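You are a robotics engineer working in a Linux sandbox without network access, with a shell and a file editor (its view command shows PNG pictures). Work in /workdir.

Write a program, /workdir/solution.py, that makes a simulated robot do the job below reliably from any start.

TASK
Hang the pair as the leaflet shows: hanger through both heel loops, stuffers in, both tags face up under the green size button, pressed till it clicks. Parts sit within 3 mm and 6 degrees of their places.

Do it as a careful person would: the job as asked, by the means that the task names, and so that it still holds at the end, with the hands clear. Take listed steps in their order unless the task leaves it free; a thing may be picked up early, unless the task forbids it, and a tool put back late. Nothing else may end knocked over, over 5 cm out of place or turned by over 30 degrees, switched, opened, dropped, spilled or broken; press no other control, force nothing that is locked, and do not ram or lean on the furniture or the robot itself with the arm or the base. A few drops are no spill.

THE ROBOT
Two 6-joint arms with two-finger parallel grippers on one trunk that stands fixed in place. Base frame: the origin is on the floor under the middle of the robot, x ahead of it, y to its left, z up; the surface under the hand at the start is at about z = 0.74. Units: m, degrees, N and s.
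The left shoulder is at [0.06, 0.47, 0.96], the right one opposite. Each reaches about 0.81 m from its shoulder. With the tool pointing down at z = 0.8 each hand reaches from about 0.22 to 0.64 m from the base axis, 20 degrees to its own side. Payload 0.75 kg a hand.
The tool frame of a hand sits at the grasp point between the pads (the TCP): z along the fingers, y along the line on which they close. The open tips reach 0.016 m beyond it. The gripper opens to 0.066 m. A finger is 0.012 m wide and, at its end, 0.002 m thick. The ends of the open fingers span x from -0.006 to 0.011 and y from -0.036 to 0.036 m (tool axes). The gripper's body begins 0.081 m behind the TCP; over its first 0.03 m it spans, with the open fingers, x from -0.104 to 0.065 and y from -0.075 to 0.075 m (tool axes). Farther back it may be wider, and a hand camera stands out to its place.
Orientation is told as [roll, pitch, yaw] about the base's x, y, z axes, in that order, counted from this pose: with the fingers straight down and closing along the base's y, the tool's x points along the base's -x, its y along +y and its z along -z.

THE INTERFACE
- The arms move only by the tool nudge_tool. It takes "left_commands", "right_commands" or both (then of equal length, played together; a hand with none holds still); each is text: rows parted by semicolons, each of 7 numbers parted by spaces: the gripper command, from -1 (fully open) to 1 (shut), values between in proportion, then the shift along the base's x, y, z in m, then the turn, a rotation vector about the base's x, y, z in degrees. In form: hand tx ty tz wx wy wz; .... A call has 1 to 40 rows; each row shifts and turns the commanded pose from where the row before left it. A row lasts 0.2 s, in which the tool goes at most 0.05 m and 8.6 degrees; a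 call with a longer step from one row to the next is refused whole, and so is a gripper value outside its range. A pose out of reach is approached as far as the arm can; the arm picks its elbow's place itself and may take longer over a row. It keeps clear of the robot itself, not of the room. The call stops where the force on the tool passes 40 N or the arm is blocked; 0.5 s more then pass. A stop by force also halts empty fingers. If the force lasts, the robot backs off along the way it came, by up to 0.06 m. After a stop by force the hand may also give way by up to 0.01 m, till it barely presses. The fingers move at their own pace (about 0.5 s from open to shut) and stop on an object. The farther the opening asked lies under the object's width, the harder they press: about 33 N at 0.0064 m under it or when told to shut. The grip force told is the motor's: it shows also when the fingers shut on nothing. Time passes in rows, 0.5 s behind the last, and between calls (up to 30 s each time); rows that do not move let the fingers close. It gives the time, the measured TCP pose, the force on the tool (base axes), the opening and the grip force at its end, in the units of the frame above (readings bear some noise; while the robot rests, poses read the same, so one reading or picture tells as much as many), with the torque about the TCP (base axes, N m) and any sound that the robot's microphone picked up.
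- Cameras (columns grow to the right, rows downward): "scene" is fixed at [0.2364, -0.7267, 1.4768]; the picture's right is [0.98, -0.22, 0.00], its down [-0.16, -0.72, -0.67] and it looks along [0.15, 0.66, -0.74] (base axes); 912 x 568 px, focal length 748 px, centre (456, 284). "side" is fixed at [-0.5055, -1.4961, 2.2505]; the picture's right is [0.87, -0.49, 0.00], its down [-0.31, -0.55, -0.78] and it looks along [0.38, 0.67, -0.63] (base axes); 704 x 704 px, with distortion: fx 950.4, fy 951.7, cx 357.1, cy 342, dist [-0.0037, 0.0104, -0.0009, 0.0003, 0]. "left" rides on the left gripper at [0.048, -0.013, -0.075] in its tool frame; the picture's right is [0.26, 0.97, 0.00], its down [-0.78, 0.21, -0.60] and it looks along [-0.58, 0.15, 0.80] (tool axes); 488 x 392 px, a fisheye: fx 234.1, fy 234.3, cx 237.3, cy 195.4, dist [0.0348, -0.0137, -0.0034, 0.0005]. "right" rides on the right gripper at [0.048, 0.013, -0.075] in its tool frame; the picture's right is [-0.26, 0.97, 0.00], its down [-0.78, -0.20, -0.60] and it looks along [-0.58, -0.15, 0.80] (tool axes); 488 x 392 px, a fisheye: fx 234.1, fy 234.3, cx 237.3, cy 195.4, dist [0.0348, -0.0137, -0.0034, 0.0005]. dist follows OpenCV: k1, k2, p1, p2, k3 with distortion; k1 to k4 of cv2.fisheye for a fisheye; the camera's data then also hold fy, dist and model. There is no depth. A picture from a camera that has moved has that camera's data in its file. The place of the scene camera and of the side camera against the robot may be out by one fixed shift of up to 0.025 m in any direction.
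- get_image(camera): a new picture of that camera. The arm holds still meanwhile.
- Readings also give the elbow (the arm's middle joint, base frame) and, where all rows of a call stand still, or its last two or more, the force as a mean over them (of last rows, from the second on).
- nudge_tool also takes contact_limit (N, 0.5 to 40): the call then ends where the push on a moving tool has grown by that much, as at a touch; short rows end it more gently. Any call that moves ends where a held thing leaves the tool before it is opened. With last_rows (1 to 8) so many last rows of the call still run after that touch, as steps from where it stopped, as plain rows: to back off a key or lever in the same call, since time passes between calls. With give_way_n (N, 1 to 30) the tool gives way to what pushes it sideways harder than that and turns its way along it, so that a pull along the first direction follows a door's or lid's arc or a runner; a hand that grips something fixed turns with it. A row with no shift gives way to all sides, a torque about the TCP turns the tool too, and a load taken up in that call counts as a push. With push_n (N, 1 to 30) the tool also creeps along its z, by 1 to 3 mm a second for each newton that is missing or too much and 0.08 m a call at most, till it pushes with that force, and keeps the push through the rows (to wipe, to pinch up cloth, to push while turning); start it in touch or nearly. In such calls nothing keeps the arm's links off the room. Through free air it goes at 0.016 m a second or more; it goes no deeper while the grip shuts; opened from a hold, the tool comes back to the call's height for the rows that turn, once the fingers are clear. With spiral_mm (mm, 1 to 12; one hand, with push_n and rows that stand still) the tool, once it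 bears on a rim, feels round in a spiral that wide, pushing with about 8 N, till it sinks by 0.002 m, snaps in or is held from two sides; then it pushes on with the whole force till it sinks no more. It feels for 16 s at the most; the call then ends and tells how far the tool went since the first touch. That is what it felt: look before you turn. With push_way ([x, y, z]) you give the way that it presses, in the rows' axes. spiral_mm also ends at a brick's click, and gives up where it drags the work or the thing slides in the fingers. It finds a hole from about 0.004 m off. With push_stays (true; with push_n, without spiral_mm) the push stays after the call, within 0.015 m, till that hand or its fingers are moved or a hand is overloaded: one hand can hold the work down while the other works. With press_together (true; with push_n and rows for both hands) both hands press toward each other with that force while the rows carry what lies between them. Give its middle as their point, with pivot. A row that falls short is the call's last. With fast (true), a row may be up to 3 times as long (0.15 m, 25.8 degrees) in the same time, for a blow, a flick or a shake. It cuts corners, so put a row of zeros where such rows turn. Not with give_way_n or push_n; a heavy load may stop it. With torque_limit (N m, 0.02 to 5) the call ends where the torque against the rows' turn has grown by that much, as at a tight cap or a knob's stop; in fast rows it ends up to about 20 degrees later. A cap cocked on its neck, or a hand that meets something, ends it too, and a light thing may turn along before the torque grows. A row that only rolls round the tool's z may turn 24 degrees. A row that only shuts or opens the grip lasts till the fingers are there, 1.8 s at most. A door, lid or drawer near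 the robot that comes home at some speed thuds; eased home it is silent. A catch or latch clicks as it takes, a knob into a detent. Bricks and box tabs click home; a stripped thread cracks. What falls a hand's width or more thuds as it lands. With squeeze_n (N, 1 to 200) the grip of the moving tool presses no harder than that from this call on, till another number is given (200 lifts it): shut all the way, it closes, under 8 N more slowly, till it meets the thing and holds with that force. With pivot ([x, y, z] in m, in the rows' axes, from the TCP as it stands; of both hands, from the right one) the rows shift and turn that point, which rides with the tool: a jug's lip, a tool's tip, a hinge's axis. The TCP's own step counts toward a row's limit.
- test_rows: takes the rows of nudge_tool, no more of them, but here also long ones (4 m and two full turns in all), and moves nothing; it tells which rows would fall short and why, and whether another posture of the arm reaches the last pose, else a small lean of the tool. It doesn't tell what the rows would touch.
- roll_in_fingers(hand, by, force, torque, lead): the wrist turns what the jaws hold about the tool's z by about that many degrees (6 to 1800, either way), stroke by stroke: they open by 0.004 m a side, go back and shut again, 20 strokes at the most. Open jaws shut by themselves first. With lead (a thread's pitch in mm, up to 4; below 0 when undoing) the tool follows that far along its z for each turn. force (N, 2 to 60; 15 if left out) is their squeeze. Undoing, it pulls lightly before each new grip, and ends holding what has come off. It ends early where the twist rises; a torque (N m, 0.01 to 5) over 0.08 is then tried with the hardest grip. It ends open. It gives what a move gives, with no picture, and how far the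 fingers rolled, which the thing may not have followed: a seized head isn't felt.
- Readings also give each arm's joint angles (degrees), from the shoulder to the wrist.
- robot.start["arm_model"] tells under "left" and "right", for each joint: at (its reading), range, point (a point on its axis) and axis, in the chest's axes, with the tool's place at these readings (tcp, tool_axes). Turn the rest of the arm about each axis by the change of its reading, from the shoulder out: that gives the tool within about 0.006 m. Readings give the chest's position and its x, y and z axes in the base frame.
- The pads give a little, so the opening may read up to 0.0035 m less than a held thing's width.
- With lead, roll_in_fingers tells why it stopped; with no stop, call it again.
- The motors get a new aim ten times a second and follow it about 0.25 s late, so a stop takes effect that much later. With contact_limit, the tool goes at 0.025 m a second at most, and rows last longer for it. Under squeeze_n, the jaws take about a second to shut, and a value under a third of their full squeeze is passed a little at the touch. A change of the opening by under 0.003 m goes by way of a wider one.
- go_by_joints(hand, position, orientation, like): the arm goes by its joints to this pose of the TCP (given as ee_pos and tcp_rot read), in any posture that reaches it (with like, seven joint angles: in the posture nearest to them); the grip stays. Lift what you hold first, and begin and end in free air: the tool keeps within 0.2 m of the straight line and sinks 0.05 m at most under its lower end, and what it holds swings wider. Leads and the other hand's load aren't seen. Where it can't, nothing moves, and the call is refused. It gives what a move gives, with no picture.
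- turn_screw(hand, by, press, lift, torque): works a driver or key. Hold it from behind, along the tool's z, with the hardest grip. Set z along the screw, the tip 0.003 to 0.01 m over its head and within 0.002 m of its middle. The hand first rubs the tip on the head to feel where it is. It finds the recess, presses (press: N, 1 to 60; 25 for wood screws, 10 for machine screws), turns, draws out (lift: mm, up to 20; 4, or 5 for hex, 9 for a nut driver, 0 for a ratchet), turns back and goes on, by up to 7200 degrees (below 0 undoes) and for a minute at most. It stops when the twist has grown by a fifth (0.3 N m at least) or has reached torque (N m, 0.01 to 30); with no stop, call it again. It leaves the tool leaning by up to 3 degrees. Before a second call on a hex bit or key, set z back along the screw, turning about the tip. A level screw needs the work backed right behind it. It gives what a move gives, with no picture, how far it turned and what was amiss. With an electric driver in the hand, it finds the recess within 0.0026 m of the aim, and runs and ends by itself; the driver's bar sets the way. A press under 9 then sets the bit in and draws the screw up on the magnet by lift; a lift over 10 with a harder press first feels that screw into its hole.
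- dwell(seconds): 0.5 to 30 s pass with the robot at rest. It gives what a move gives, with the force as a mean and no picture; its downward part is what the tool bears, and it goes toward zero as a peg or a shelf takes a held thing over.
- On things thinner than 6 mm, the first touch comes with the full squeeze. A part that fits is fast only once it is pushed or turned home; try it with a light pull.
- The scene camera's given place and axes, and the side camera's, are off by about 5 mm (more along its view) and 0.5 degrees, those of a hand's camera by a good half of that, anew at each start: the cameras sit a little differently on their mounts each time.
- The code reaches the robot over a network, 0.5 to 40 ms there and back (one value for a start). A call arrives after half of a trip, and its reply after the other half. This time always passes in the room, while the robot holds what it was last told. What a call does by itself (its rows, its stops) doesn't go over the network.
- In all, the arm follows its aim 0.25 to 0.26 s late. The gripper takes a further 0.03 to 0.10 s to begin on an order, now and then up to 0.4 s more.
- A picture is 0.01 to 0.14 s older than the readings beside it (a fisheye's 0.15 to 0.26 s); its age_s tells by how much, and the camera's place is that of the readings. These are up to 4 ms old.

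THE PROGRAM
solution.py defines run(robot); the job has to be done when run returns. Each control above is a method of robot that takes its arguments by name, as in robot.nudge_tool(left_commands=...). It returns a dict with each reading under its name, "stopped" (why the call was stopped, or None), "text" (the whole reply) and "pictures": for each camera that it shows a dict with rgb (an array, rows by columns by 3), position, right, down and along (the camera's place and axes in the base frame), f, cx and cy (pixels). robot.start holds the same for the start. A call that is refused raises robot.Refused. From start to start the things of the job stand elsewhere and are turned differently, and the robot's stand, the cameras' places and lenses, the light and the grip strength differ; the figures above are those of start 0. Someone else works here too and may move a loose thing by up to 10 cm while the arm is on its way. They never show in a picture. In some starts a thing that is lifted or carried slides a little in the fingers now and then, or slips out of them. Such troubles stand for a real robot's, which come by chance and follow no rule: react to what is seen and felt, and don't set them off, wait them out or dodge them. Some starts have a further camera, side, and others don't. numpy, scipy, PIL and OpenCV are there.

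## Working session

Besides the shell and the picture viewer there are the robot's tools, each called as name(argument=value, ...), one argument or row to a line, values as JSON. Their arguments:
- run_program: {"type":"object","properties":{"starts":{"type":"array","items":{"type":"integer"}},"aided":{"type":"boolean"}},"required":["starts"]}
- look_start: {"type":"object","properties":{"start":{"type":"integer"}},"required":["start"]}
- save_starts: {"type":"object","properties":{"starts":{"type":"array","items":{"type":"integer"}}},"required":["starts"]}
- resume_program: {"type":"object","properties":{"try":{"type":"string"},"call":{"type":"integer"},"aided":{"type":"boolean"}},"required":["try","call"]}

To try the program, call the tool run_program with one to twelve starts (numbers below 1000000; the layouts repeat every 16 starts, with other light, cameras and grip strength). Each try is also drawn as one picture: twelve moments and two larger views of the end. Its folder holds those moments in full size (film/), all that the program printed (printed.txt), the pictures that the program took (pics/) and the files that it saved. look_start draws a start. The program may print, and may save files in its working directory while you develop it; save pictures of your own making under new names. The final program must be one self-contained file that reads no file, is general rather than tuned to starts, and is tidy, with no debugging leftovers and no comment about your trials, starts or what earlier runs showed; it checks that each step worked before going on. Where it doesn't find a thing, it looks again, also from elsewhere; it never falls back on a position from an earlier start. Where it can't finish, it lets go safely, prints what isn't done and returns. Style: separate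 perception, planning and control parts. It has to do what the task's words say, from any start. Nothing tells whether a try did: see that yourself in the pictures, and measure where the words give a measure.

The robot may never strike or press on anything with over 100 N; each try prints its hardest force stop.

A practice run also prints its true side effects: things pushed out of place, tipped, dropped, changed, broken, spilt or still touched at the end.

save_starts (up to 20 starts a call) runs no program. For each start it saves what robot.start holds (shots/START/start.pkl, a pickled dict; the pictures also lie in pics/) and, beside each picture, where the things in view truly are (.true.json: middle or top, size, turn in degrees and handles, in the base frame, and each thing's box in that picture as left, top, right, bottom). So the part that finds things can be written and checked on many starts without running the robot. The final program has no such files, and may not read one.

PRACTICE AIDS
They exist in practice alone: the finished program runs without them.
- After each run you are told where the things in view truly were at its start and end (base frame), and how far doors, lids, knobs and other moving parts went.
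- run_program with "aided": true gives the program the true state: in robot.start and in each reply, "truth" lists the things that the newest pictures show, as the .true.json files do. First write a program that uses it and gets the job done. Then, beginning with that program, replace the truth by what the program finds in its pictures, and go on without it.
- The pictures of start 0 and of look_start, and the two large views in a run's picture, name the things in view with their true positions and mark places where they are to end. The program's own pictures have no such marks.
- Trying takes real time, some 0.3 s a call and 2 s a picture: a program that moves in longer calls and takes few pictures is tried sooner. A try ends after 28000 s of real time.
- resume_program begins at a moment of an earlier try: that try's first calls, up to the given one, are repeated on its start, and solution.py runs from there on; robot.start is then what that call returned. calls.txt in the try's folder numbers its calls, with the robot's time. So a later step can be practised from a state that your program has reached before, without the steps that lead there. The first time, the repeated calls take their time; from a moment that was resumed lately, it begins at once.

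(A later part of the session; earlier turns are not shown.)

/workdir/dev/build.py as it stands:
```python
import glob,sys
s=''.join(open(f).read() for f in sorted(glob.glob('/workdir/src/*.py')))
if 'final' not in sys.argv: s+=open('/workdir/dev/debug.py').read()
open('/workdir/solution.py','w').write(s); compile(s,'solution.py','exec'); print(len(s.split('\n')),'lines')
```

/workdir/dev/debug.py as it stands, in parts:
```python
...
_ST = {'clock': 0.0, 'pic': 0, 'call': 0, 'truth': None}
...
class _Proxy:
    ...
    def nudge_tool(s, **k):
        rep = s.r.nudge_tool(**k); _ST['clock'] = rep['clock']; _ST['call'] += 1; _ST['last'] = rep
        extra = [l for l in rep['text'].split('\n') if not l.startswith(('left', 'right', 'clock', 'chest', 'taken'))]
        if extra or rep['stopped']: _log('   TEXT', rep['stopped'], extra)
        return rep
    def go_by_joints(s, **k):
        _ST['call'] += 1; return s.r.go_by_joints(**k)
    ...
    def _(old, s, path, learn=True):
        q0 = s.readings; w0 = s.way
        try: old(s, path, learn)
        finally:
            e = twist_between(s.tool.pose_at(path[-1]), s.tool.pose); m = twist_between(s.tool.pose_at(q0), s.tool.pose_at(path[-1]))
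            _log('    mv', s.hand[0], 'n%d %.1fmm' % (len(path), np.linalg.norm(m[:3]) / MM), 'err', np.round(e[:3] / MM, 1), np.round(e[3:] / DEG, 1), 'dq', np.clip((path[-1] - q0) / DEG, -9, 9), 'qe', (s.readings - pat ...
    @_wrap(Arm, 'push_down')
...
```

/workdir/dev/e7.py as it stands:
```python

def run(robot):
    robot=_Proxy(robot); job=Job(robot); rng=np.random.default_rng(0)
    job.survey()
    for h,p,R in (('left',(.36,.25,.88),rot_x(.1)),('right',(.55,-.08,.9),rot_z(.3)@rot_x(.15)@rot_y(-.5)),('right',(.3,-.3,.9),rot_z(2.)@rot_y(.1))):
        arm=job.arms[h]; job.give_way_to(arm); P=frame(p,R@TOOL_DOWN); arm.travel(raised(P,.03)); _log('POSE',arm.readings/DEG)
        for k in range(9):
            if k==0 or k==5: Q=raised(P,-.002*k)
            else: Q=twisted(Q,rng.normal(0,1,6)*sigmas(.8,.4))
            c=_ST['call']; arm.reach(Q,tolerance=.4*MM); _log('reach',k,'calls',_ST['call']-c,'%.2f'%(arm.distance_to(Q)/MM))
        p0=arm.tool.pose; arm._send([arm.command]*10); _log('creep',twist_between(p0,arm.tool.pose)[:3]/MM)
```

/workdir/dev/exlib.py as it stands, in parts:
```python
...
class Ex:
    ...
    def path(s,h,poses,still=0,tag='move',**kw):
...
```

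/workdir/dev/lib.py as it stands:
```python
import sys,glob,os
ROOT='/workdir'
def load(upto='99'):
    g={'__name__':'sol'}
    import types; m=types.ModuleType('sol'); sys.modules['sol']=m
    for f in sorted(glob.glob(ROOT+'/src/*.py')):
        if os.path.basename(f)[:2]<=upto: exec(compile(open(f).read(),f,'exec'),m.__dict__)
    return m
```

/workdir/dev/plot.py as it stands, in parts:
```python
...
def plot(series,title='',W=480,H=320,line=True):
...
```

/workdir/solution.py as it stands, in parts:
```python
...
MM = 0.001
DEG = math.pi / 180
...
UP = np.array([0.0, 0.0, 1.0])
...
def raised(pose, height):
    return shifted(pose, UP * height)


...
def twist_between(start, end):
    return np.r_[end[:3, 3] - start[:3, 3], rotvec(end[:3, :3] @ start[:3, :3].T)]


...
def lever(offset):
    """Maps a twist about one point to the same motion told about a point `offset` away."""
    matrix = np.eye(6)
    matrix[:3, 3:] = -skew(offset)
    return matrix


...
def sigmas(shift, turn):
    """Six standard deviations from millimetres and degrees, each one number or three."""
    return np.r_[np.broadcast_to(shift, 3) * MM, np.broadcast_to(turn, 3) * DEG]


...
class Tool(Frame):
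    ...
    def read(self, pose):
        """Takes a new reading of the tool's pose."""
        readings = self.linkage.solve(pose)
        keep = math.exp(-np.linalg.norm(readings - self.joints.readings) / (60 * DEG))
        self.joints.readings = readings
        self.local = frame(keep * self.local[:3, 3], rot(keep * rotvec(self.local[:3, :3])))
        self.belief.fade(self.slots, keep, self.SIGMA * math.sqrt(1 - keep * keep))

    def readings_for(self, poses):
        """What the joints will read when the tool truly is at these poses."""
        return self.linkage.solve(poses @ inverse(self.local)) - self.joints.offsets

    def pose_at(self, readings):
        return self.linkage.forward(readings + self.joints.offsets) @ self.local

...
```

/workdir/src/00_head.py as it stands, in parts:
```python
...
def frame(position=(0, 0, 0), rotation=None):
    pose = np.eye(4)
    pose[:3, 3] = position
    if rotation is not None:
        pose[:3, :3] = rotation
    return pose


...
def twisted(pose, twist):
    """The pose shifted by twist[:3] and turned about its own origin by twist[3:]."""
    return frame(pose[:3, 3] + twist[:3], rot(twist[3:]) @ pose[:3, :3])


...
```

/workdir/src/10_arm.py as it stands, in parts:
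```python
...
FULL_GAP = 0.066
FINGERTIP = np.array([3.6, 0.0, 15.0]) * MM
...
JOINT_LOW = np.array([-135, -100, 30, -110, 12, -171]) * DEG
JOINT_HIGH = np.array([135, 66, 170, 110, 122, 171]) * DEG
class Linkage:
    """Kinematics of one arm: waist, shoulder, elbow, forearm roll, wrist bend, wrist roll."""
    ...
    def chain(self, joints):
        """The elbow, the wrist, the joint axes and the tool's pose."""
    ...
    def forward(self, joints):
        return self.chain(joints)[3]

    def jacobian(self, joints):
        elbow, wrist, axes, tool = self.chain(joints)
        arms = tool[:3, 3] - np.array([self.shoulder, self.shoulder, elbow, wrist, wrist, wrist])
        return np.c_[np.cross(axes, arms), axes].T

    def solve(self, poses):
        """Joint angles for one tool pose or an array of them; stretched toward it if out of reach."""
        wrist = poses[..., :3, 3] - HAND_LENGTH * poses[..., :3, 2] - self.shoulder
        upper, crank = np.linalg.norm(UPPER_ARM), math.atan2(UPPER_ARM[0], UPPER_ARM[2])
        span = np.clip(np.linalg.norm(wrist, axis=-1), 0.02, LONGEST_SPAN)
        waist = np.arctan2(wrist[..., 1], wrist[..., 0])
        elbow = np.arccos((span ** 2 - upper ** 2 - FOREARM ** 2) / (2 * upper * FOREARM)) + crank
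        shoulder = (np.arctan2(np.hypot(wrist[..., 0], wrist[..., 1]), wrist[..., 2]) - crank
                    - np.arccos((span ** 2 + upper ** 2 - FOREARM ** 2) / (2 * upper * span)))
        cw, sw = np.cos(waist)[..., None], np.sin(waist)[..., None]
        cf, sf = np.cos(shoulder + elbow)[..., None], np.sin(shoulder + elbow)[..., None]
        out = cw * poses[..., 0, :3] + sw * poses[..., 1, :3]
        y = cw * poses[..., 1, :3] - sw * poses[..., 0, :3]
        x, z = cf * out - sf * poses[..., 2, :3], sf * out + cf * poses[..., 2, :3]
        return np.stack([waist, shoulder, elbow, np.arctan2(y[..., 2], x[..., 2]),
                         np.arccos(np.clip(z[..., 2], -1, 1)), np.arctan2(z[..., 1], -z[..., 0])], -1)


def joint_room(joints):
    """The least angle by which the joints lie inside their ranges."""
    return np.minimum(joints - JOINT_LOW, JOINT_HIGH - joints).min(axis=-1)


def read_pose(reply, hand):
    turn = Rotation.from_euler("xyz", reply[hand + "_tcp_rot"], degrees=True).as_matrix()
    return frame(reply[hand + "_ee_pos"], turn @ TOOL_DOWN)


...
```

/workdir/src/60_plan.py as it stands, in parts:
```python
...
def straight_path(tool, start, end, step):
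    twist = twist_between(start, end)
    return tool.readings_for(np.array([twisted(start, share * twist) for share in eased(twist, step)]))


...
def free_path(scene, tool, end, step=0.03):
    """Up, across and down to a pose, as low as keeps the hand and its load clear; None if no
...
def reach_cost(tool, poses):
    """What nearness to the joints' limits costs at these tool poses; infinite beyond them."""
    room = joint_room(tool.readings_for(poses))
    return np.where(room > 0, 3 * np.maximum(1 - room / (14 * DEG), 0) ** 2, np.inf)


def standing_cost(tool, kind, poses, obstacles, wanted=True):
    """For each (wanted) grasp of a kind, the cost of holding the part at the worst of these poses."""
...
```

View /workdir/v/a2.png

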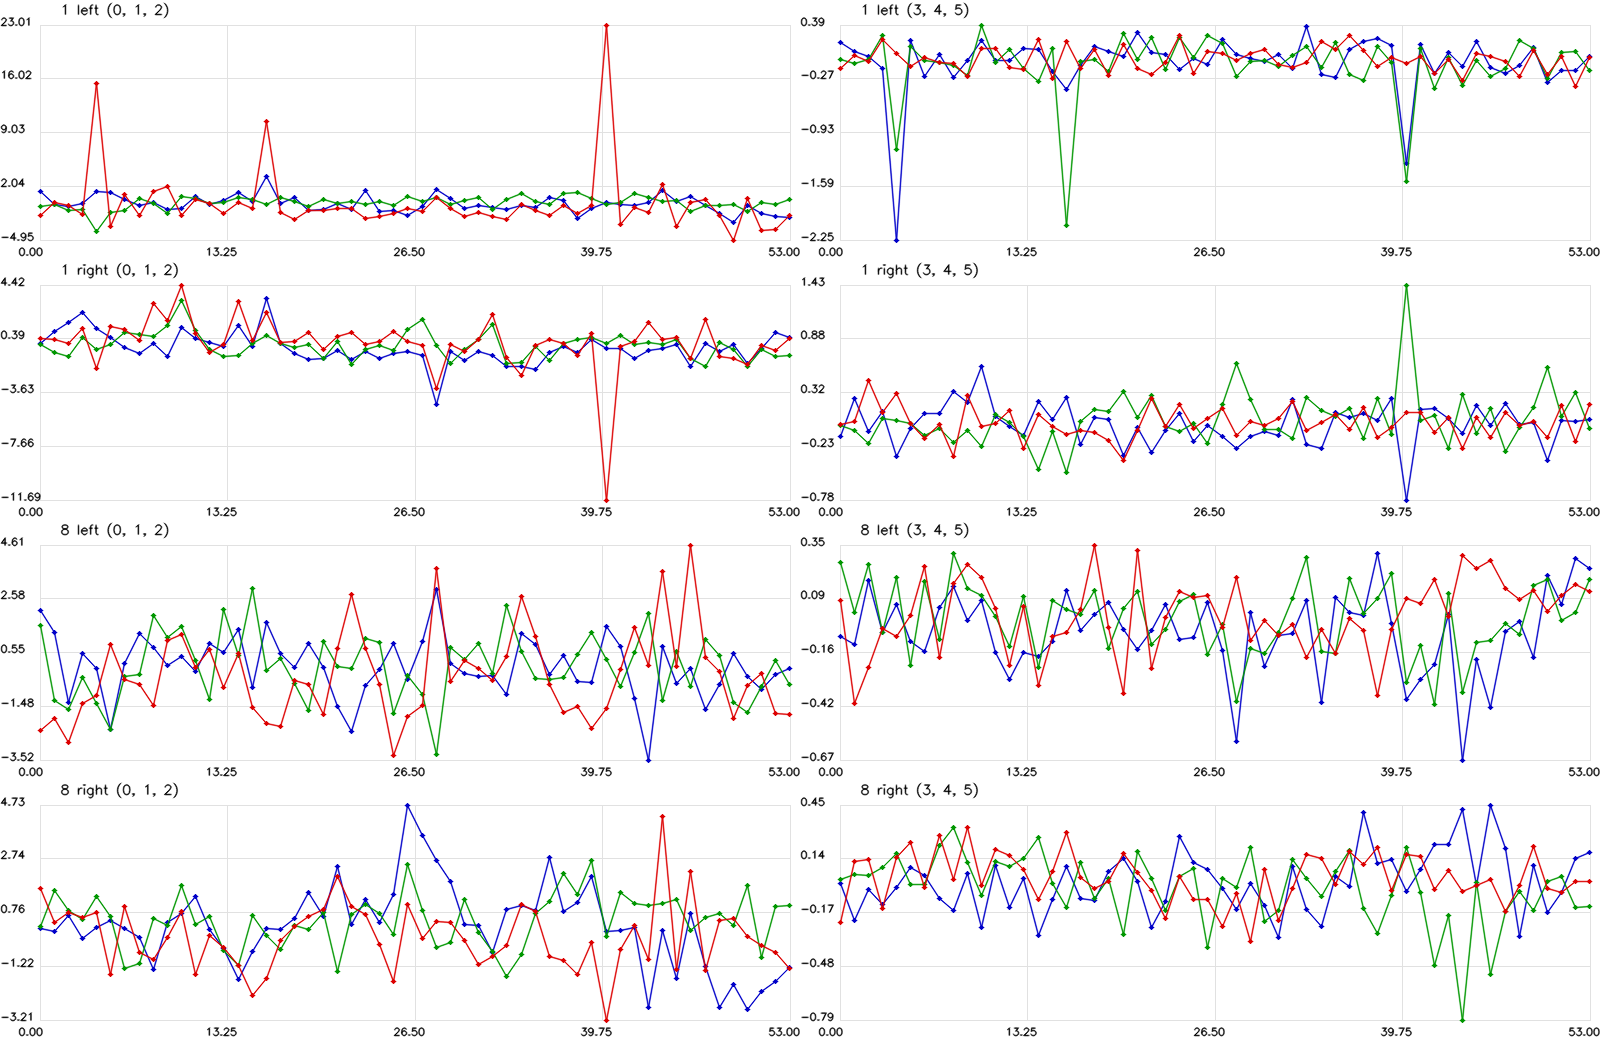

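```bash
cd /workdir; cat > dev/a10.py <<'E'
import pickle,sys,numpy as np,cv2
sys.path.insert(0,'/workdir/dev'); from plot import plot
import lib; S=lib.load("10"); K=S.Linkage('left'); D=np.pi/180
from scipy.spatial.transform import Rotation
np.set_printoptions(suppress=True,precision=2,linewidth=200)
L=pickle.load(open('runs/009_start1/e6.pkl','rb'))
P=S.frame([0.36,0.25,0.90],Rotation.from_euler('xyz',[5,10,-20],degrees=True).as_matrix()@S.TOOL_DOWN); A=[];B=[]
for tag,rows,r in L:
    for x in rows: P=S.twisted(P,np.r_[x[:3],x[3:]*D])
    q=K.solve(S.read_pose(r,'left')); A.append((K.solve(P)-q)/D); B.append(K.jacobian(q).T@np.r_[r['left_contact_force'],r['left_moment']])
A=np.array(A);B=np.array(B)
cv2.imwrite('v/a2.png',np.vstack([np.hstack([plot([(A[:,j],B[:,j])],'q%d'%j,500,330,False) for j in js]) for js in ((0,1,2),(3,4,5))]))
E
python dev/a10.py; grep -v "^  \|^Trace" runs/008_start8/log.txt | cut -c1-170 | tail -22; grep -n "EXC" runs/008_start8/log.txt; awk '/EXC/{exit} {print}' runs/008_start8/log.txt | tail -34 | cut -c1-150
```

```text
 103.1     mv l n1 1.2mm err [0.2 0.1 1.2] [ 0.2  0.2 -0.2] dq [ 0.    0.   -0.24 -0.06  0.33  0.39] qe [ 0.07  0.22 -0.66 -0.15  0.69  0.27] ...r.r lo [-0.05 -1.8  -2.42
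 104.0     mv l n1 1.2mm err [ 0.5 -0.3  1.1] [-0.1 -0.2  0.4] dq [ 0.    0.12  0.   -0.06 -0.1  -0.16] qe [-0.01 -0.08 -0.05  0.1  -0.03 -0.46] ....rr lo [-0.05 -1.72 -2
 105.0     mv l n1 1.2mm err [ 0.3 -0.3  0.9] [-0.2 -0.  -0.1] dq [ 0.    0.11  0.   -0.08  0.08  0.44] qe [ 0.04 -0.15  0.12 -0.08 -0.18  0.12] ....rr lo [-0.05 -1.72 -2
 106.1     mv l n1 1.0mm err [ 0.3  0.2 -0.9] [ 0.1 -0.2 -0.4] dq [-0.12  0.09  0.    0.31  0.07 -0.26] qe [-0.02  0.04  0.09  0.18 -0.14  0.32] r..r.r lo [-0.03 -1.72 -2
 106.1   pic 22 call 92 left 0.3s *han:0.75/177/1 jig:0.52/260/0 rig:0.55/187/0 res:0.36/16/0 lef:0.44/76/0 stu:-0.60/0/0! bar:0.47/120/0 kra:0.67/25/0 stu:-0.60/0/0!
 106.1      in hand [-0.36 -0.11 -1.77] [-2.28 -3.71 -7.64] gap 5.6
 107.4     mv l n1 1.0mm err [ 0.1 -0.2 -1.7] [ 0.  -0.1  0.1] dq [ 0.09  0.   -0.19 -0.31  0.18 -0.04] qe [-0.04  0.11  0.12  0.1  -0.27 -0.14] r..r.. lo [-0.03 -1.72 -2
 108.3     mv l n1 1.7mm err [-0.2  0.6 -1.9] [-0.   0.2  0.2] dq [ 0.04  0.   -0.33 -0.1   0.47  0.14] qe [ 0.06 -0.05  0.47 -0.15 -0.38 -0.09] .....r lo [-0.09 -1.72 -3
 109.0     mv l n1 2.0mm err [-0.   1.  -1.4] [0.4 0.1 0.1] dq [ 0.    0.   -0.36 -0.02  0.28  0.19] qe [ 0.    0.21 -0.14  0.11  0.32 -0.11] ...... lo [-0.09 -1.72 -3.13
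 109.8     mv l n1 1.7mm err [0.3 1.1 0.6] [ 0.5  0.2 -0. ] dq [ 0.    0.   -0.26 -0.13  0.04  0.11] qe [ 0.07  0.29 -0.7  -0.01  0.96  0.08] ...... lo [-0.09 -1.72 -2.43
 109.8   pic 23 call 97 left 0.3s *han:0.70/177/11 jig:0.54/260/3 rig:0.55/193/0 res:0.36/16/0 lef:0.45/70/0 stu:-0.60/0/0! bar:0.50/124/1 kra:0.62/38/0 stu:-0.60/0/0!
 109.8      in hand [-0.26 -0.07 -1.77] [-2.23 -3.9  -7.23] gap 5.7
 111.0     mv l n1 1.3mm err [ 0.3 -1.9 -2.4] [-0.5 -0.2  0.2] dq [ 0.    0.   -0.1  -0.08 -0.22 -0.38] qe [-0.04  0.08  0.31 -0.07 -0.97 -0.25] ....rr lo [-0.09 -1.72 -2
 112.0     mv l n1 3.3mm err [-0.1  1.7 -0.2] [ 0.4  0.  -0.1] dq [ 0.   -1.27  1.99  0.15 -1.14  0.19] qe [ 0.02 -0.11  0.25  0.15  0.2   0.07] .rrr.r lo [-0.1  -1.61 -2
 112.9    TEXT stopped in row 2 (left hand): the force on the tool passed its limit at 40 N (the readings are from after the stop); the commanded pose is now the measured
 112.9     mv l n1 1.7mm err [ 0.   1.7 -0. ] [ 0.4 -0.1  0. ] dq [ 0.   -0.01  0.   -0.2  -0.44 -0.04] qe [-0.   -0.13  0.25  0.23  0.19 -0.06] rrrrrr lo [-0.1  -1.61 -2
 112.9    steered [ 0.05  1.72 -0.05] [ 0.26 -0.07  0.02]
 112.9 SETBACK the left arm was stopped: stopped in row 2 (left hand): the force on the tool passed its limit at 40 N (the readings are from after the stop); the commande
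 112.9 EXC Traceback (most recent call last):
<run_path>.Setback: the left arm was stopped: stopped in row 2 (left hand): the force on the tool passed its limit at 40 N (the readings are from after the stop); the com

 112.9 END cpu 23 pics 23 calls 100
128: 112.9 EXC Traceback (most recent call last):
  93.3     mv l n1 1.3mm err [0.1 0.4 0.2] [ 0.1 -0.1 -0.2] dq [ 0.19  0.01  0.   -0.4   0.33  0.17] qe [-0.03 -0.06  0.08  0.16  0.02  0.13] r..r.. l
  93.3   pic 19 call 77 left 0.4s *han:0.76/177/1 jig:0.54/260/1 rig:0.53/194/1 res:0.43/16/1 lef:0.46/84/0 stu:-0.60/0/0! bar:0.48/124/0 kra:0.56/50/
  93.3      in hand [-0.09 -0.06 -1.97] [-2.18 -2.85 -7.22] gap 5.7
  93.3    steered [-0.31  0.02 -0.13] [ 0.71  0.12 -0.3 ]
  94.9     mv l n2 7.9mm err [ 2.3 -2.5  9.1] [-1.1 -0.1  0.1] dq [ 0.09 -0.21  1.95 -0.18 -2.42 -0.22] qe [ 0.23 -0.6  -0.59 -0.4   0.19  0.24] .rr.r
  96.0     mv l n2 9.7mm err [-0.1 -0.1 -3.5] [-0.1 -0.4 -0.1] dq [-0.23  0.59  0.61  0.4  -0.21 -0.25] qe [-0.14 -0.04  0.77  0.37 -1.   -0.14] rr.r.
  97.0     mv l n1 3.5mm err [ 0.1 -0.5  2.4] [ 0.4 -0.1 -0.1] dq [ 0.14  0.03 -0.76 -0.38  0.99  0.14] qe [-0.1   0.29 -1.04  0.26  1.04 -0.05] r.rrr
  98.0     mv l n1 2.4mm err [-0.  -1.   0.7] [-0.2  0.1 -0.1] dq [ 0.1   0.24  0.   -0.27 -0.06  0.06] qe [ 0.02  0.1  -0.34 -0.19  0.12  0.16] ....r
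  98.0   pic 20 call 82 left 0.4s *han:0.74/180/3 jig:0.53/260/1 rig:0.55/188/0 res:0.37/19/0 lef:0.45/79/0 stu:-0.60/0/0! bar:0.46/118/0 kra:0.61/28/
  98.0      in hand [-0.24 -0.08 -1.85] [-2.27 -3.39 -7.34] gap 5.7
  99.3     mv l n1 1.4mm err [-0.3 -0.5  0.9] [ 0.1 -0.2  0.2] dq [ 0.19  0.09  0.   -0.34  0.15  0.3 ] qe [-0.13  0.08 -0.33  0.22  0.3  -0.34] ....r
 100.0     mv l n1 1.1mm err [-0.2 -0.1  0.9] [ 0.  -0.   0.1] dq [ 0.13  0.09  0.   -0.23  0.01  0.34] qe [-0.04 -0.03 -0.12  0.05  0.16 -0.11] .....
 101.0     mv l n1 0.9mm err [ 0.  -0.6 -1.5] [-0.4  0.1 -0.3] dq [ 0.04  0.09  0.   -0.05 -0.05  0.11] qe [ 0.07 -0.07  0.43 -0.29 -0.68  0.47] ....r
 101.9     mv l n1 1.6mm err [0.3 0.  0. ] [-0.   0.   0.4] dq [ 0.    0.   -0.29  0.08  0.55 -0.36] qe [ 0.04 -0.01  0.01 -0.03 -0.04 -0.32] ...rrr l
 101.9   pic 21 call 87 left 0.3s *han:0.75/177/2 jig:0.53/260/2 rig:0.55/186/1 res:0.43/15/0 lef:0.43/73/0 stu:-0.60/0/0! bar:0.48/120/0 kra:0.65/27/
 101.9      in hand [-0.33 -0.1  -1.77] [-2.25 -3.62 -7.5 ] gap 5.6
 103.1     mv l n1 1.2mm err [0.2 0.1 1.2] [ 0.2  0.2 -0.2] dq [ 0.    0.   -0.24 -0.06  0.33  0.39] qe [ 0.07  0.22 -0.66 -0.15  0.69  0.27] ...r.r l
 104.0     mv l n1 1.2mm err [ 0.5 -0.3  1.1] [-0.1 -0.2  0.4] dq [ 0.    0.12  0.   -0.06 -0.1  -0.16] qe [-0.01 -0.08 -0.05  0.1  -0.03 -0.46] ....r
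 105.0     mv l n1 1.2mm err [ 0.3 -0.3  0.9] [-0.2 -0.  -0.1] dq [ 0.    0.11  0.   -0.08  0.08  0.44] qe [ 0.04 -0.15  0.12 -0.08 -0.18  0.12] ....r
 106.1     mv l n1 1.0mm err [ 0.3  0.2 -0.9] [ 0.1 -0.2 -0.4] dq [-0.12  0.09  0.    0.31  0.07 -0.26] qe [-0.02  0.04  0.09  0.18 -0.14  0.32] r..r.
 106.1   pic 22 call 92 left 0.3s *han:0.75/177/1 jig:0.52/260/0 rig:0.55/187/0 res:0.36/16/0 lef:0.44/76/0 stu:-0.60/0/0! bar:0.47/120/0 kra:0.67/25/
 106.1      in hand [-0.36 -0.11 -1.77] [-2.28 -3.71 -7.64] gap 5.6
 107.4     mv l n1 1.0mm err [ 0.1 -0.2 -1.7] [ 0.  -0.1  0.1] dq [ 0.09  0.   -0.19 -0.31  0.18 -0.04] qe [-0.04  0.11  0.12  0.1  -0.27 -0.14] r..r.
 108.3     mv l n1 1.7mm err [-0.2  0.6 -1.9] [-0.   0.2  0.2] dq [ 0.04  0.   -0.33 -0.1   0.47  0.14] qe [ 0.06 -0.05  0.47 -0.15 -0.38 -0.09] .....
 109.0     mv l n1 2.0mm err [-0.   1.  -1.4] [0.4 0.1 0.1] dq [ 0.    0.   -0.36 -0.02  0.28  0.19] qe [ 0.    0.21 -0.14  0.11  0.32 -0.11] ...... l
 109.8     mv l n1 1.7mm err [0.3 1.1 0.6] [ 0.5  0.2 -0. ] dq [ 0.    0.   -0.26 -0.13  0.04  0.11] qe [ 0.07  0.29 -0.7  -0.01  0.96  0.08] ...... l
 109.8   pic 23 call 97 left 0.3s *han:0.70/177/11 jig:0.54/260/3 rig:0.55/193/0 res:0.36/16/0 lef:0.45/70/0 stu:-0.60/0/0! bar:0.50/124/1 kra:0.62/38
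 109.8      in hand [-0.26 -0.07 -1.77] [-2.23 -3.9  -7.23] gap 5.7
 111.0     mv l n1 1.3mm err [ 0.3 -1.9 -2.4] [-0.5 -0.2  0.2] dq [ 0.    0.   -0.1  -0.08 -0.22 -0.38] qe [-0.04  0.08  0.31 -0.07 -0.97 -0.25] ....r
 112.0     mv l n1 3.3mm err [-0.1  1.7 -0.2] [ 0.4  0.  -0.1] dq [ 0.   -1.27  1.99  0.15 -1.14  0.19] qe [ 0.02 -0.11  0.25  0.15  0.2   0.07] .rrr.
 112.9    TEXT stopped in row 2 (left hand): the force on the tool passed its limit at 40 N (the readings are from after the stop); the commanded pose
 112.9     mv l n1 1.7mm err [ 0.   1.7 -0. ] [ 0.4 -0.1  0. ] dq [ 0.   -0.01  0.   -0.2  -0.44 -0.04] qe [-0.   -0.13  0.25  0.23  0.19 -0.06] rrrrr
 112.9    steered [ 0.05  1.72 -0.05] [ 0.26 -0.07  0.02]
 112.9 SETBACK the left arm was stopped: stopped in row 2 (left hand): the force on the tool passed its limit at 40 N (the readings are from after the
```

View /workdir/v/a2.png

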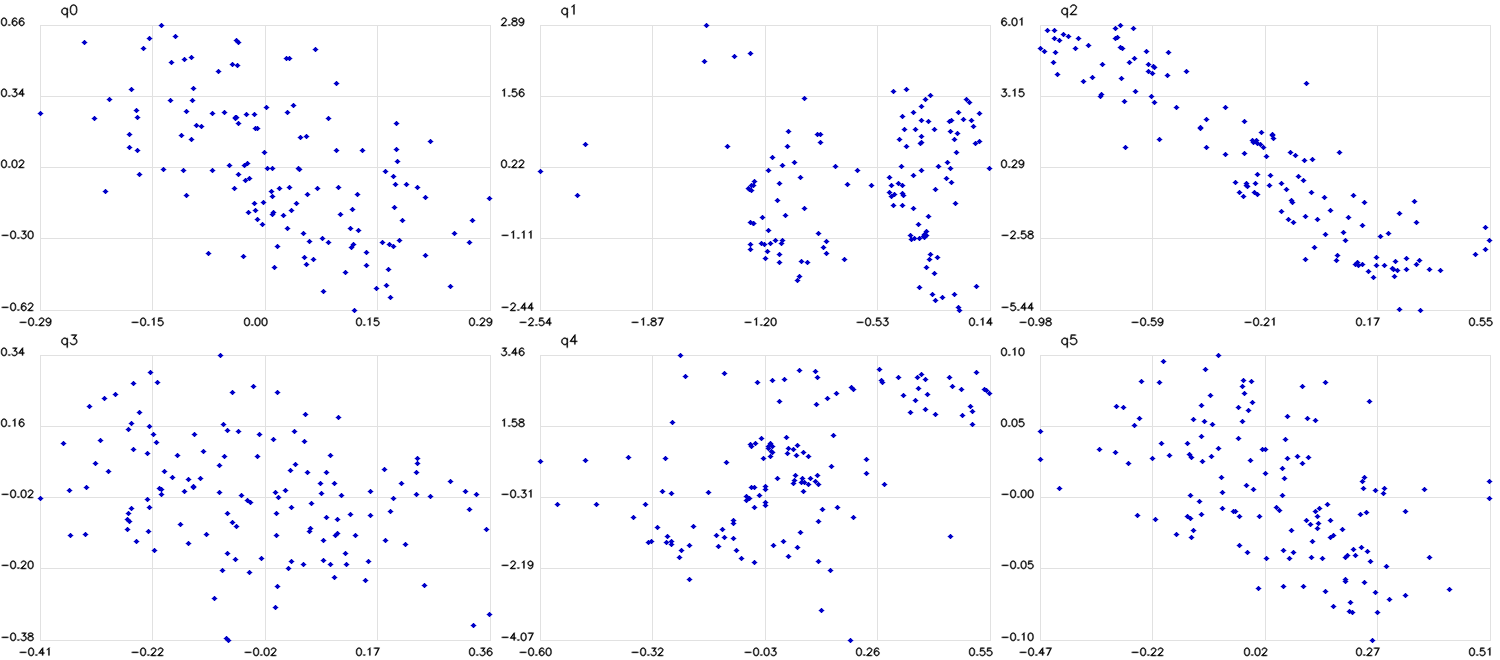

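```bash
cd /workdir; python - <<'E'
import re
p='src/10_arm.py'; s=open(p).read()
s=s.replace('''    def solve(self, poses):''','''    def weight_torques(self, joints):
        """About the torques that the arm's own weight puts on its joints."""
        elbow, wrist, axes, tool = self.chain(joints)
        pivots = np.array([self.shoulder, self.shoulder, elbow, wrist, wrist, wrist])
        links = [(7.8, (self.shoulder + elbow) / 2, 2), (7.4, (elbow + wrist) / 2, 3), (9.8, wrist + 0.07 * tool[:3, 2], 6)]
        return sum(np.sum(np.cross(centre - pivots, -weight * UP) * axes, axis=1) * (np.arange(6) < borne_by)
                   for weight, centre, borne_by in links)

    def solve(self, poses):''')
open(p,'w').write(s)
p='src/60_plan.py'; s=open(p).read()
s=s.replace('''    """What nearness to the joints' limits costs at these tool poses; infinite beyond them."""
    room = joint_room(tool.readings_for(poses))
    return np.where(room > 0, 3 * np.maximum(1 - room / (14 * DEG), 0) ** 2, np.inf)
''','''    """What nearness to the joints' limits costs at these tool poses; infinite beyond them.
    A nearly straight elbow makes the hand unsteady."""
    readings = tool.readings_for(poses)
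    room, bend = joint_room(readings), readings[..., 2] - JOINT_LOW[2]
    return np.where(room > 0, 3 * np.maximum(1 - np.minimum(room / (14 * DEG), bend / (40 * DEG)), 0) ** 2, np.inf)
''')
open(p,'w').write(s)
E
cat > src/70_control.py <<'E'
# ======================================================================================
# Control: the arms
# ======================================================================================

class Setback(Exception):
    """A move did not turn out as planned; the job looks again and tries anew."""


class Arm:
    """Moves one arm.  Its joints sag and stick: each follows only while its command leads it by
    more than a dead band, whose edges are modelled and then trimmed by the readings.  At rest
    the command lies in the middle of the band, where the joint does not creep."""

    GIVE = np.array([0.35, 0.165, 0.12, 0.6, 0.6, 0.6]) * DEG
    STICKING = np.array([0.08, 0.55, 0.36, 0.08, 0.12, 0.08]) * DEG
    STICKING_BY_LOAD = np.array([0, 0.07, 0, 0, 0, 0]) * DEG
    LEARNING = np.array([0.15, 0.45, 0.3, 0.15, 0.15, 0.15])
    SCATTER = np.array([0.03, 0.1, 0.15, 0.03, 0.03, 0.03]) * DEG
    WIGGLE = np.array([0, 0.7, 0, 0, 0, 0]) * DEG
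    WEIGHTS = MM / sigmas((1, 1, 1.8), 1.6)

    def __init__(self, robot, scene, hand):
        self.robot, self.scene, self.hand, self.tool = robot, scene, hand, scene.tools[hand]
        self.command, self.trim = self.readings.copy(), np.zeros((2, 6))
        self.grip, self.heard = -1.0, ""

    @property
    def readings(self):
        return self.tool.joints.readings

    def _command_for(self, readings, way):
        """At the edge of the band for joints that move this way, in its middle for those that rest."""
        torques = self.tool.linkage.weight_torques(readings)
        sticking = self.STICKING + self.STICKING_BY_LOAD * np.abs(torques)
        low, high = self.trim + (-sticking, sticking)
        return readings - self.GIVE * torques + (high + low) / 2 + way * (high - low) / 2

    def _take_in(self, reply):
        self.heard += reply["text"]
        for hand, tool in self.scene.tools.items():
            tool.read(read_pose(reply, hand))
            tool.gap = reply[hand + "_finger_gap"]
        if reply["stopped"]:
            self.command = self.readings
            raise Setback("the %s arm was stopped: %s" % (self.hand, reply["stopped"]))

    def hold_still(self, reply):
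        """Commands the pose of this reply outright, so that the command is known from here on."""
        self.command = self.tool.linkage.solve(read_pose(reply, self.hand))
        self._take_in(self.robot.go_by_joints(
            hand=self.hand, position=reply[self.hand + "_ee_pos"], orientation=reply[self.hand + "_tcp_rot"],
            like=reply[self.hand + "_joint angles"]))

    def _send(self, commands, **options):
        """Sends joint commands as rows of tool motion."""
        rows, pose = [], self.tool.linkage.forward(self.command)
        for command in commands:
            twist = twist_between(pose, self.tool.linkage.forward(command))
            pose = twisted(pose, twist)
            parts = max(1, math.ceil(max(np.linalg.norm(twist[:3]) / 0.048, np.linalg.norm(twist[3:]) / (8.4 * DEG))))
            numbers = np.r_[self.grip, twist[:3] / parts, twist[3:] / parts / DEG]
            rows += [" ".join("%.6f" % number for number in numbers)] * parts
        self.command = commands[-1]
        for first in range(0, len(rows), 40):
            text = "; ".join(rows[first:first + 40])
            self._take_in(self.robot.nudge_tool(**{self.hand + "_commands": text}, **options))

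    def follow(self, path, learn=True):
        """Leads the joints along a path of readings.  Learning is for moves in free air."""
        aim, way, commands = self.readings, np.zeros(6), []
        for target in path:
            step = target - aim
            moves = np.abs(step) > np.where(step * way > 0, 0, 0.02 * DEG)
            way = np.where(moves, np.sign(step), way)
            if not commands and len(path) > 1:
                commands.append(self._command_for(aim, 0.8 * way))
            aim = np.where(moves, target, aim)
            commands.append(self._command_for(aim, way))
        # The robot passes over very small steps; a wiggle within the shoulder's band makes it take them.
        rest = self._command_for(aim, 0)
        self._send(commands + ([commands[-1]] if way[1] else [commands[-1] - self.WIGGLE]) + [rest])
        if learn:
            change = self.LEARNING * (aim - self.readings)
            self.trim += change * np.where([way < 0, way > 0], 1, np.where(self.STICKING > 0.3 * DEG, 0.3 * np.abs(way), 1))
            self.trim = np.clip(self.trim, -0.6 * DEG, 0.6 * DEG)

    def _weights(self, spot):
        """Turns a twist of the tool into the errors that count: those of a spot (in its frame)."""
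        return self.WEIGHTS[:, None] * lever(self.tool.pose[:3, :3] @ spot)

    def _fine_step(self, target, spot):
        """The joint step that best reaches the target.  The shoulder and the elbow move
        inexactly, so they stay put where the others can do without them."""
        jacobian = self._weights(spot) @ self.tool.linkage.jacobian(self.readings)
        error = jacobian @ (target - self.readings)
        doubt = (self.SCATTER * np.linalg.norm(jacobian, axis=0)) ** 2
        options = []
        for shoulder, elbow in itertools.product((0, 1), repeat=2):
            free = np.array([1, shoulder, elbow, 1, 1, 1])
            step = np.linalg.lstsq(jacobian * free, error, rcond=1e-9)[0] * free
            options.append((np.sum((error - jacobian @ step) ** 2) + doubt @ free, step))
        return min(options, key=lambda option: option[0])[1]

    def distance_to(self, pose, spot=FINGERTIP):
        """How far a spot of the tool is from where the pose has it; height and turn count less."""
        return np.linalg.norm(self._weights(spot) @ twist_between(self.tool.pose, pose))

    def reach(self, pose, tolerance, spot=FINGERTIP, step=8 * MM, tries=6, learn=True):
        """Goes straight to a pose and works off what the soft joints leave."""
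        if joint_room(self.tool.readings_for(pose)) < -9 * DEG:
            raise Setback("a pose is out of the %s arm's reach" % self.hand)
        for _ in range(tries):
            distance = self.distance_to(pose, spot)
            if distance < tolerance:
                break
            if distance > 5 * MM:
                self.follow(straight_path(self.tool, self.tool.pose, pose, step), learn)
            else:
                self.follow([self.readings + self._fine_step(self.tool.readings_for(pose), spot)], learn)

    def travel(self, pose):
        """Goes to a pose over whatever is in between."""
        path = free_path(self.scene, self.tool, pose)
        if path is None:
            raise Setback("the %s hand has no free path" % self.hand)
        self.follow(path)

    def rise(self, height):
        """Goes up, drawing in where the arm is at its limit."""
        readings = self.tool.readings_for(raised(self.tool.pose, height))
        top = self.tool.pose_at(np.clip(readings, JOINT_LOW - 8 * DEG, JOINT_HIGH + 6 * DEG))
        self.follow(straight_path(self.tool, self.tool.pose, top, 12 * MM))

    def push_down(self, force):
        """Bears down on the fingertips with about that force, without pushing sideways."""
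        wrench = np.r_[-force * UP, np.cross(self.tool.pose[:3, :3] @ FINGERTIP, -force * UP)]
        bend = self.GIVE * (self.tool.linkage.jacobian(self.readings).T @ wrench)
        goal = self._command_for(self.readings, np.clip(bend / (0.3 * DEG), -1, 1)) + bend
        self._send([(self.command + goal) / 2, goal])

    def open_to(self, gap):
        self.grip = 1 - 2 * gap / FULL_GAP
        self._send([self.command])

    def shut(self, force):
        self.grip = 1.0
        self._send([self.command] * 2, squeeze_n=force)


E
python - <<'E'
p='/workdir/dev/debug.py'; s=open(p).read()
s=s.replace("q0 = s.readings; w0 = s.way","q0 = s.readings").replace(", ''.join('r' if a != b else '.' for a, b in zip(w0, s.way)), 'lo', s.low / DEG, 'hi', s.high / DEG)",", 'trim', s.trim[:, 1:3].ravel() / DEG, 'F', _ST['last'][s.hand + '_contact_force'])")
open(p,'w').write(s)
p='/workdir/dev/e7.py'; s=open(p).read()
s=s.replace("tolerance=.4*MM","tolerance=.8*MM"); open(p,'w').write(s)
E
python dev/build.py; cat dev/e7.py >> solution.py
```

```text
2198 lines
```

run_program(
  starts=[1,8],
)

```text
start 1: the program ran to its end; ended at 135 s after 79 calls; force stops 0; side effects: none; picture: runs/015_start1/film.png
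truly, at the start (base frame, m): studded hanger middle [0.352, 0.294, 0.771], turned -81.0 degrees; kraft tag middle [0.377, 0.196, 0.763], turned -81.0 degrees; barcode tag middle [0.388, 0.132, 0.763], turned -81.0 degrees; light blue trainer middle [0.434, -0.474, 0.782], turned -94.0 degrees; pulp stuffer middle [0.261, -0.169, 0.772], turned 27.0 degrees; light blue trainer middle [0.401, -0.258, 0.782], turned -164.0 degrees; pulp stuffer middle [0.601, -0.306, 0.772], turned 46.0 degrees; green size button middle [0.263, 0.268, 0.748], turned 163.0 degrees; shoe strap middle [0.403, -0.268, 0.802], turned to -0.0 degrees (shut 0.0, open 110.0); tag rest middle [0.372, 0.231, 0.751], turned -81.0 degrees; yellow size button middle [0.47, 0.22, 0.748], turned -90.0 degrees; shoe strap middle [0.443, -0.474, 0.802], turned to -0.0 degrees (shut 0.0, open 110.0); red size button middle [0.51, 0.28, 0.748], turned -90.0 degrees; leaflet middle [0.721, 0.06, 0.873], turned -74.0 degrees
truly, at the end (base frame, m): studded hanger middle [0.352, 0.294, 0.771], turned -81.0 degrees; kraft tag middle [0.377, 0.196, 0.763], turned -81.0 degrees; barcode tag middle [0.388, 0.132, 0.763], turned -81.0 degrees; light blue trainer middle [0.434, -0.474, 0.782], turned -94.0 degrees; pulp stuffer middle [0.261, -0.169, 0.772], turned 27.0 degrees; light blue trainer middle [0.401, -0.258, 0.782], turned -164.0 degrees; pulp stuffer middle [0.601, -0.306, 0.772], turned 46.0 degrees; green size button middle [0.263, 0.268, 0.748], turned 163.0 degrees; shoe strap middle [0.403, -0.268, 0.802], turned to -0.0 degrees (shut 0.0, open 110.0); shoe strap middle [0.443, -0.474, 0.802], turned to -0.0 degrees (shut 0.0, open 110.0); tag rest middle [0.372, 0.231, 0.751], turned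 -81.0 degrees
truly, parts that move: shoe strap turns from 0 (shut) to 110 (open) degrees: -0 at the start, -0 to -0 on the way, -0 at the end; shoe strap turns from 0 (shut) to 110 (open) degrees: -0 at the start, -0 to -0 on the way, -0 at the end; shoe strap turns from 0 (shut) to 110 (open) degrees: -0 at the start, -0 to -0 on the way, -0 at the end

start 8: the program ran to its end; ended at 151 s after 87 calls; force stops 0; side effects: none; picture: runs/015_start8/film.png
truly, at the start (base frame, m): studded hanger middle [0.33, 0.369, 0.771], turned -88.0 degrees; kraft tag middle [0.342, 0.27, 0.763], turned -88.0 degrees; barcode tag middle [0.344, 0.205, 0.763], turned -88.0 degrees; light blue trainer middle [0.527, -0.42, 0.782], turned -2.0 degrees; pulp stuffer middle [0.44, -0.185, 0.772], turned -142.0 degrees; light blue trainer middle [0.267, -0.192, 0.782], turned -150.0 degrees; pulp stuffer middle [0.447, -0.394, 0.772], turned 60.0 degrees; green size button middle [0.306, 0.126, 0.748], turned -69.0 degrees; shoe strap middle [0.272, -0.2, 0.802], turned to -0.0 degrees (shut 0.0, open 110.0); yellow size button middle [0.42, 0.22, 0.748], turned -90.0 degrees; tag rest middle [0.341, 0.305, 0.751], turned -88.0 degrees; red size button middle [0.46, 0.28, 0.748], turned -90.0 degrees; shoe strap middle [0.527, -0.411, 0.802], turned to -0.0 degrees (shut 0.0, open 110.0); leaflet middle [0.7, -0.082, 0.873], turned -97.0 degrees
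truly, at the end (base frame, m): studded hanger middle [0.33, 0.369, 0.771], turned -88.0 degrees; kraft tag middle [0.342, 0.27, 0.763], turned -88.0 degrees; barcode tag middle [0.344, 0.205, 0.763], turned -88.0 degrees; light blue trainer middle [0.527, -0.42, 0.782], turned -2.0 degrees; pulp stuffer middle [0.44, -0.185, 0.772], turned -142.0 degrees; light blue trainer middle [0.294, -0.28, 0.782], turned -152.0 degrees; pulp stuffer middle [0.447, -0.394, 0.772], turned 60.0 degrees; green size button middle [0.306, 0.126, 0.748], turned -69.0 degrees; shoe strap middle [0.298, -0.288, 0.802], turned to -0.0 degrees (shut 0.0, open 110.0); shoe strap middle [0.527, -0.411, 0.802], turned to -0.0 degrees (shut 0.0, open 110.0); tag rest middle [0.341, 0.305, 0.751], turned -88.0 degrees; yellow size button middle [0.42, 0.22, 0.748], turned -90.0 degrees
truly, parts that move: shoe strap turns from 0 (shut) to 110 (open) degrees: -0 at the start, -0 to -0 on the way, -0 at the end; shoe strap turns from 0 (shut) to 110 (open) degrees: -0 at the start, -0 to -0 on the way, -0 at the end; shoe strap turns from 0 (shut) to 110 (open) degrees: -0 at the start, -0 to -0 on the way, -0 at the end; shoe strap turns from 0 (shut) to 110 (open) degrees: -0 at the start, -0 to -0 on the way, -0 at the end
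```

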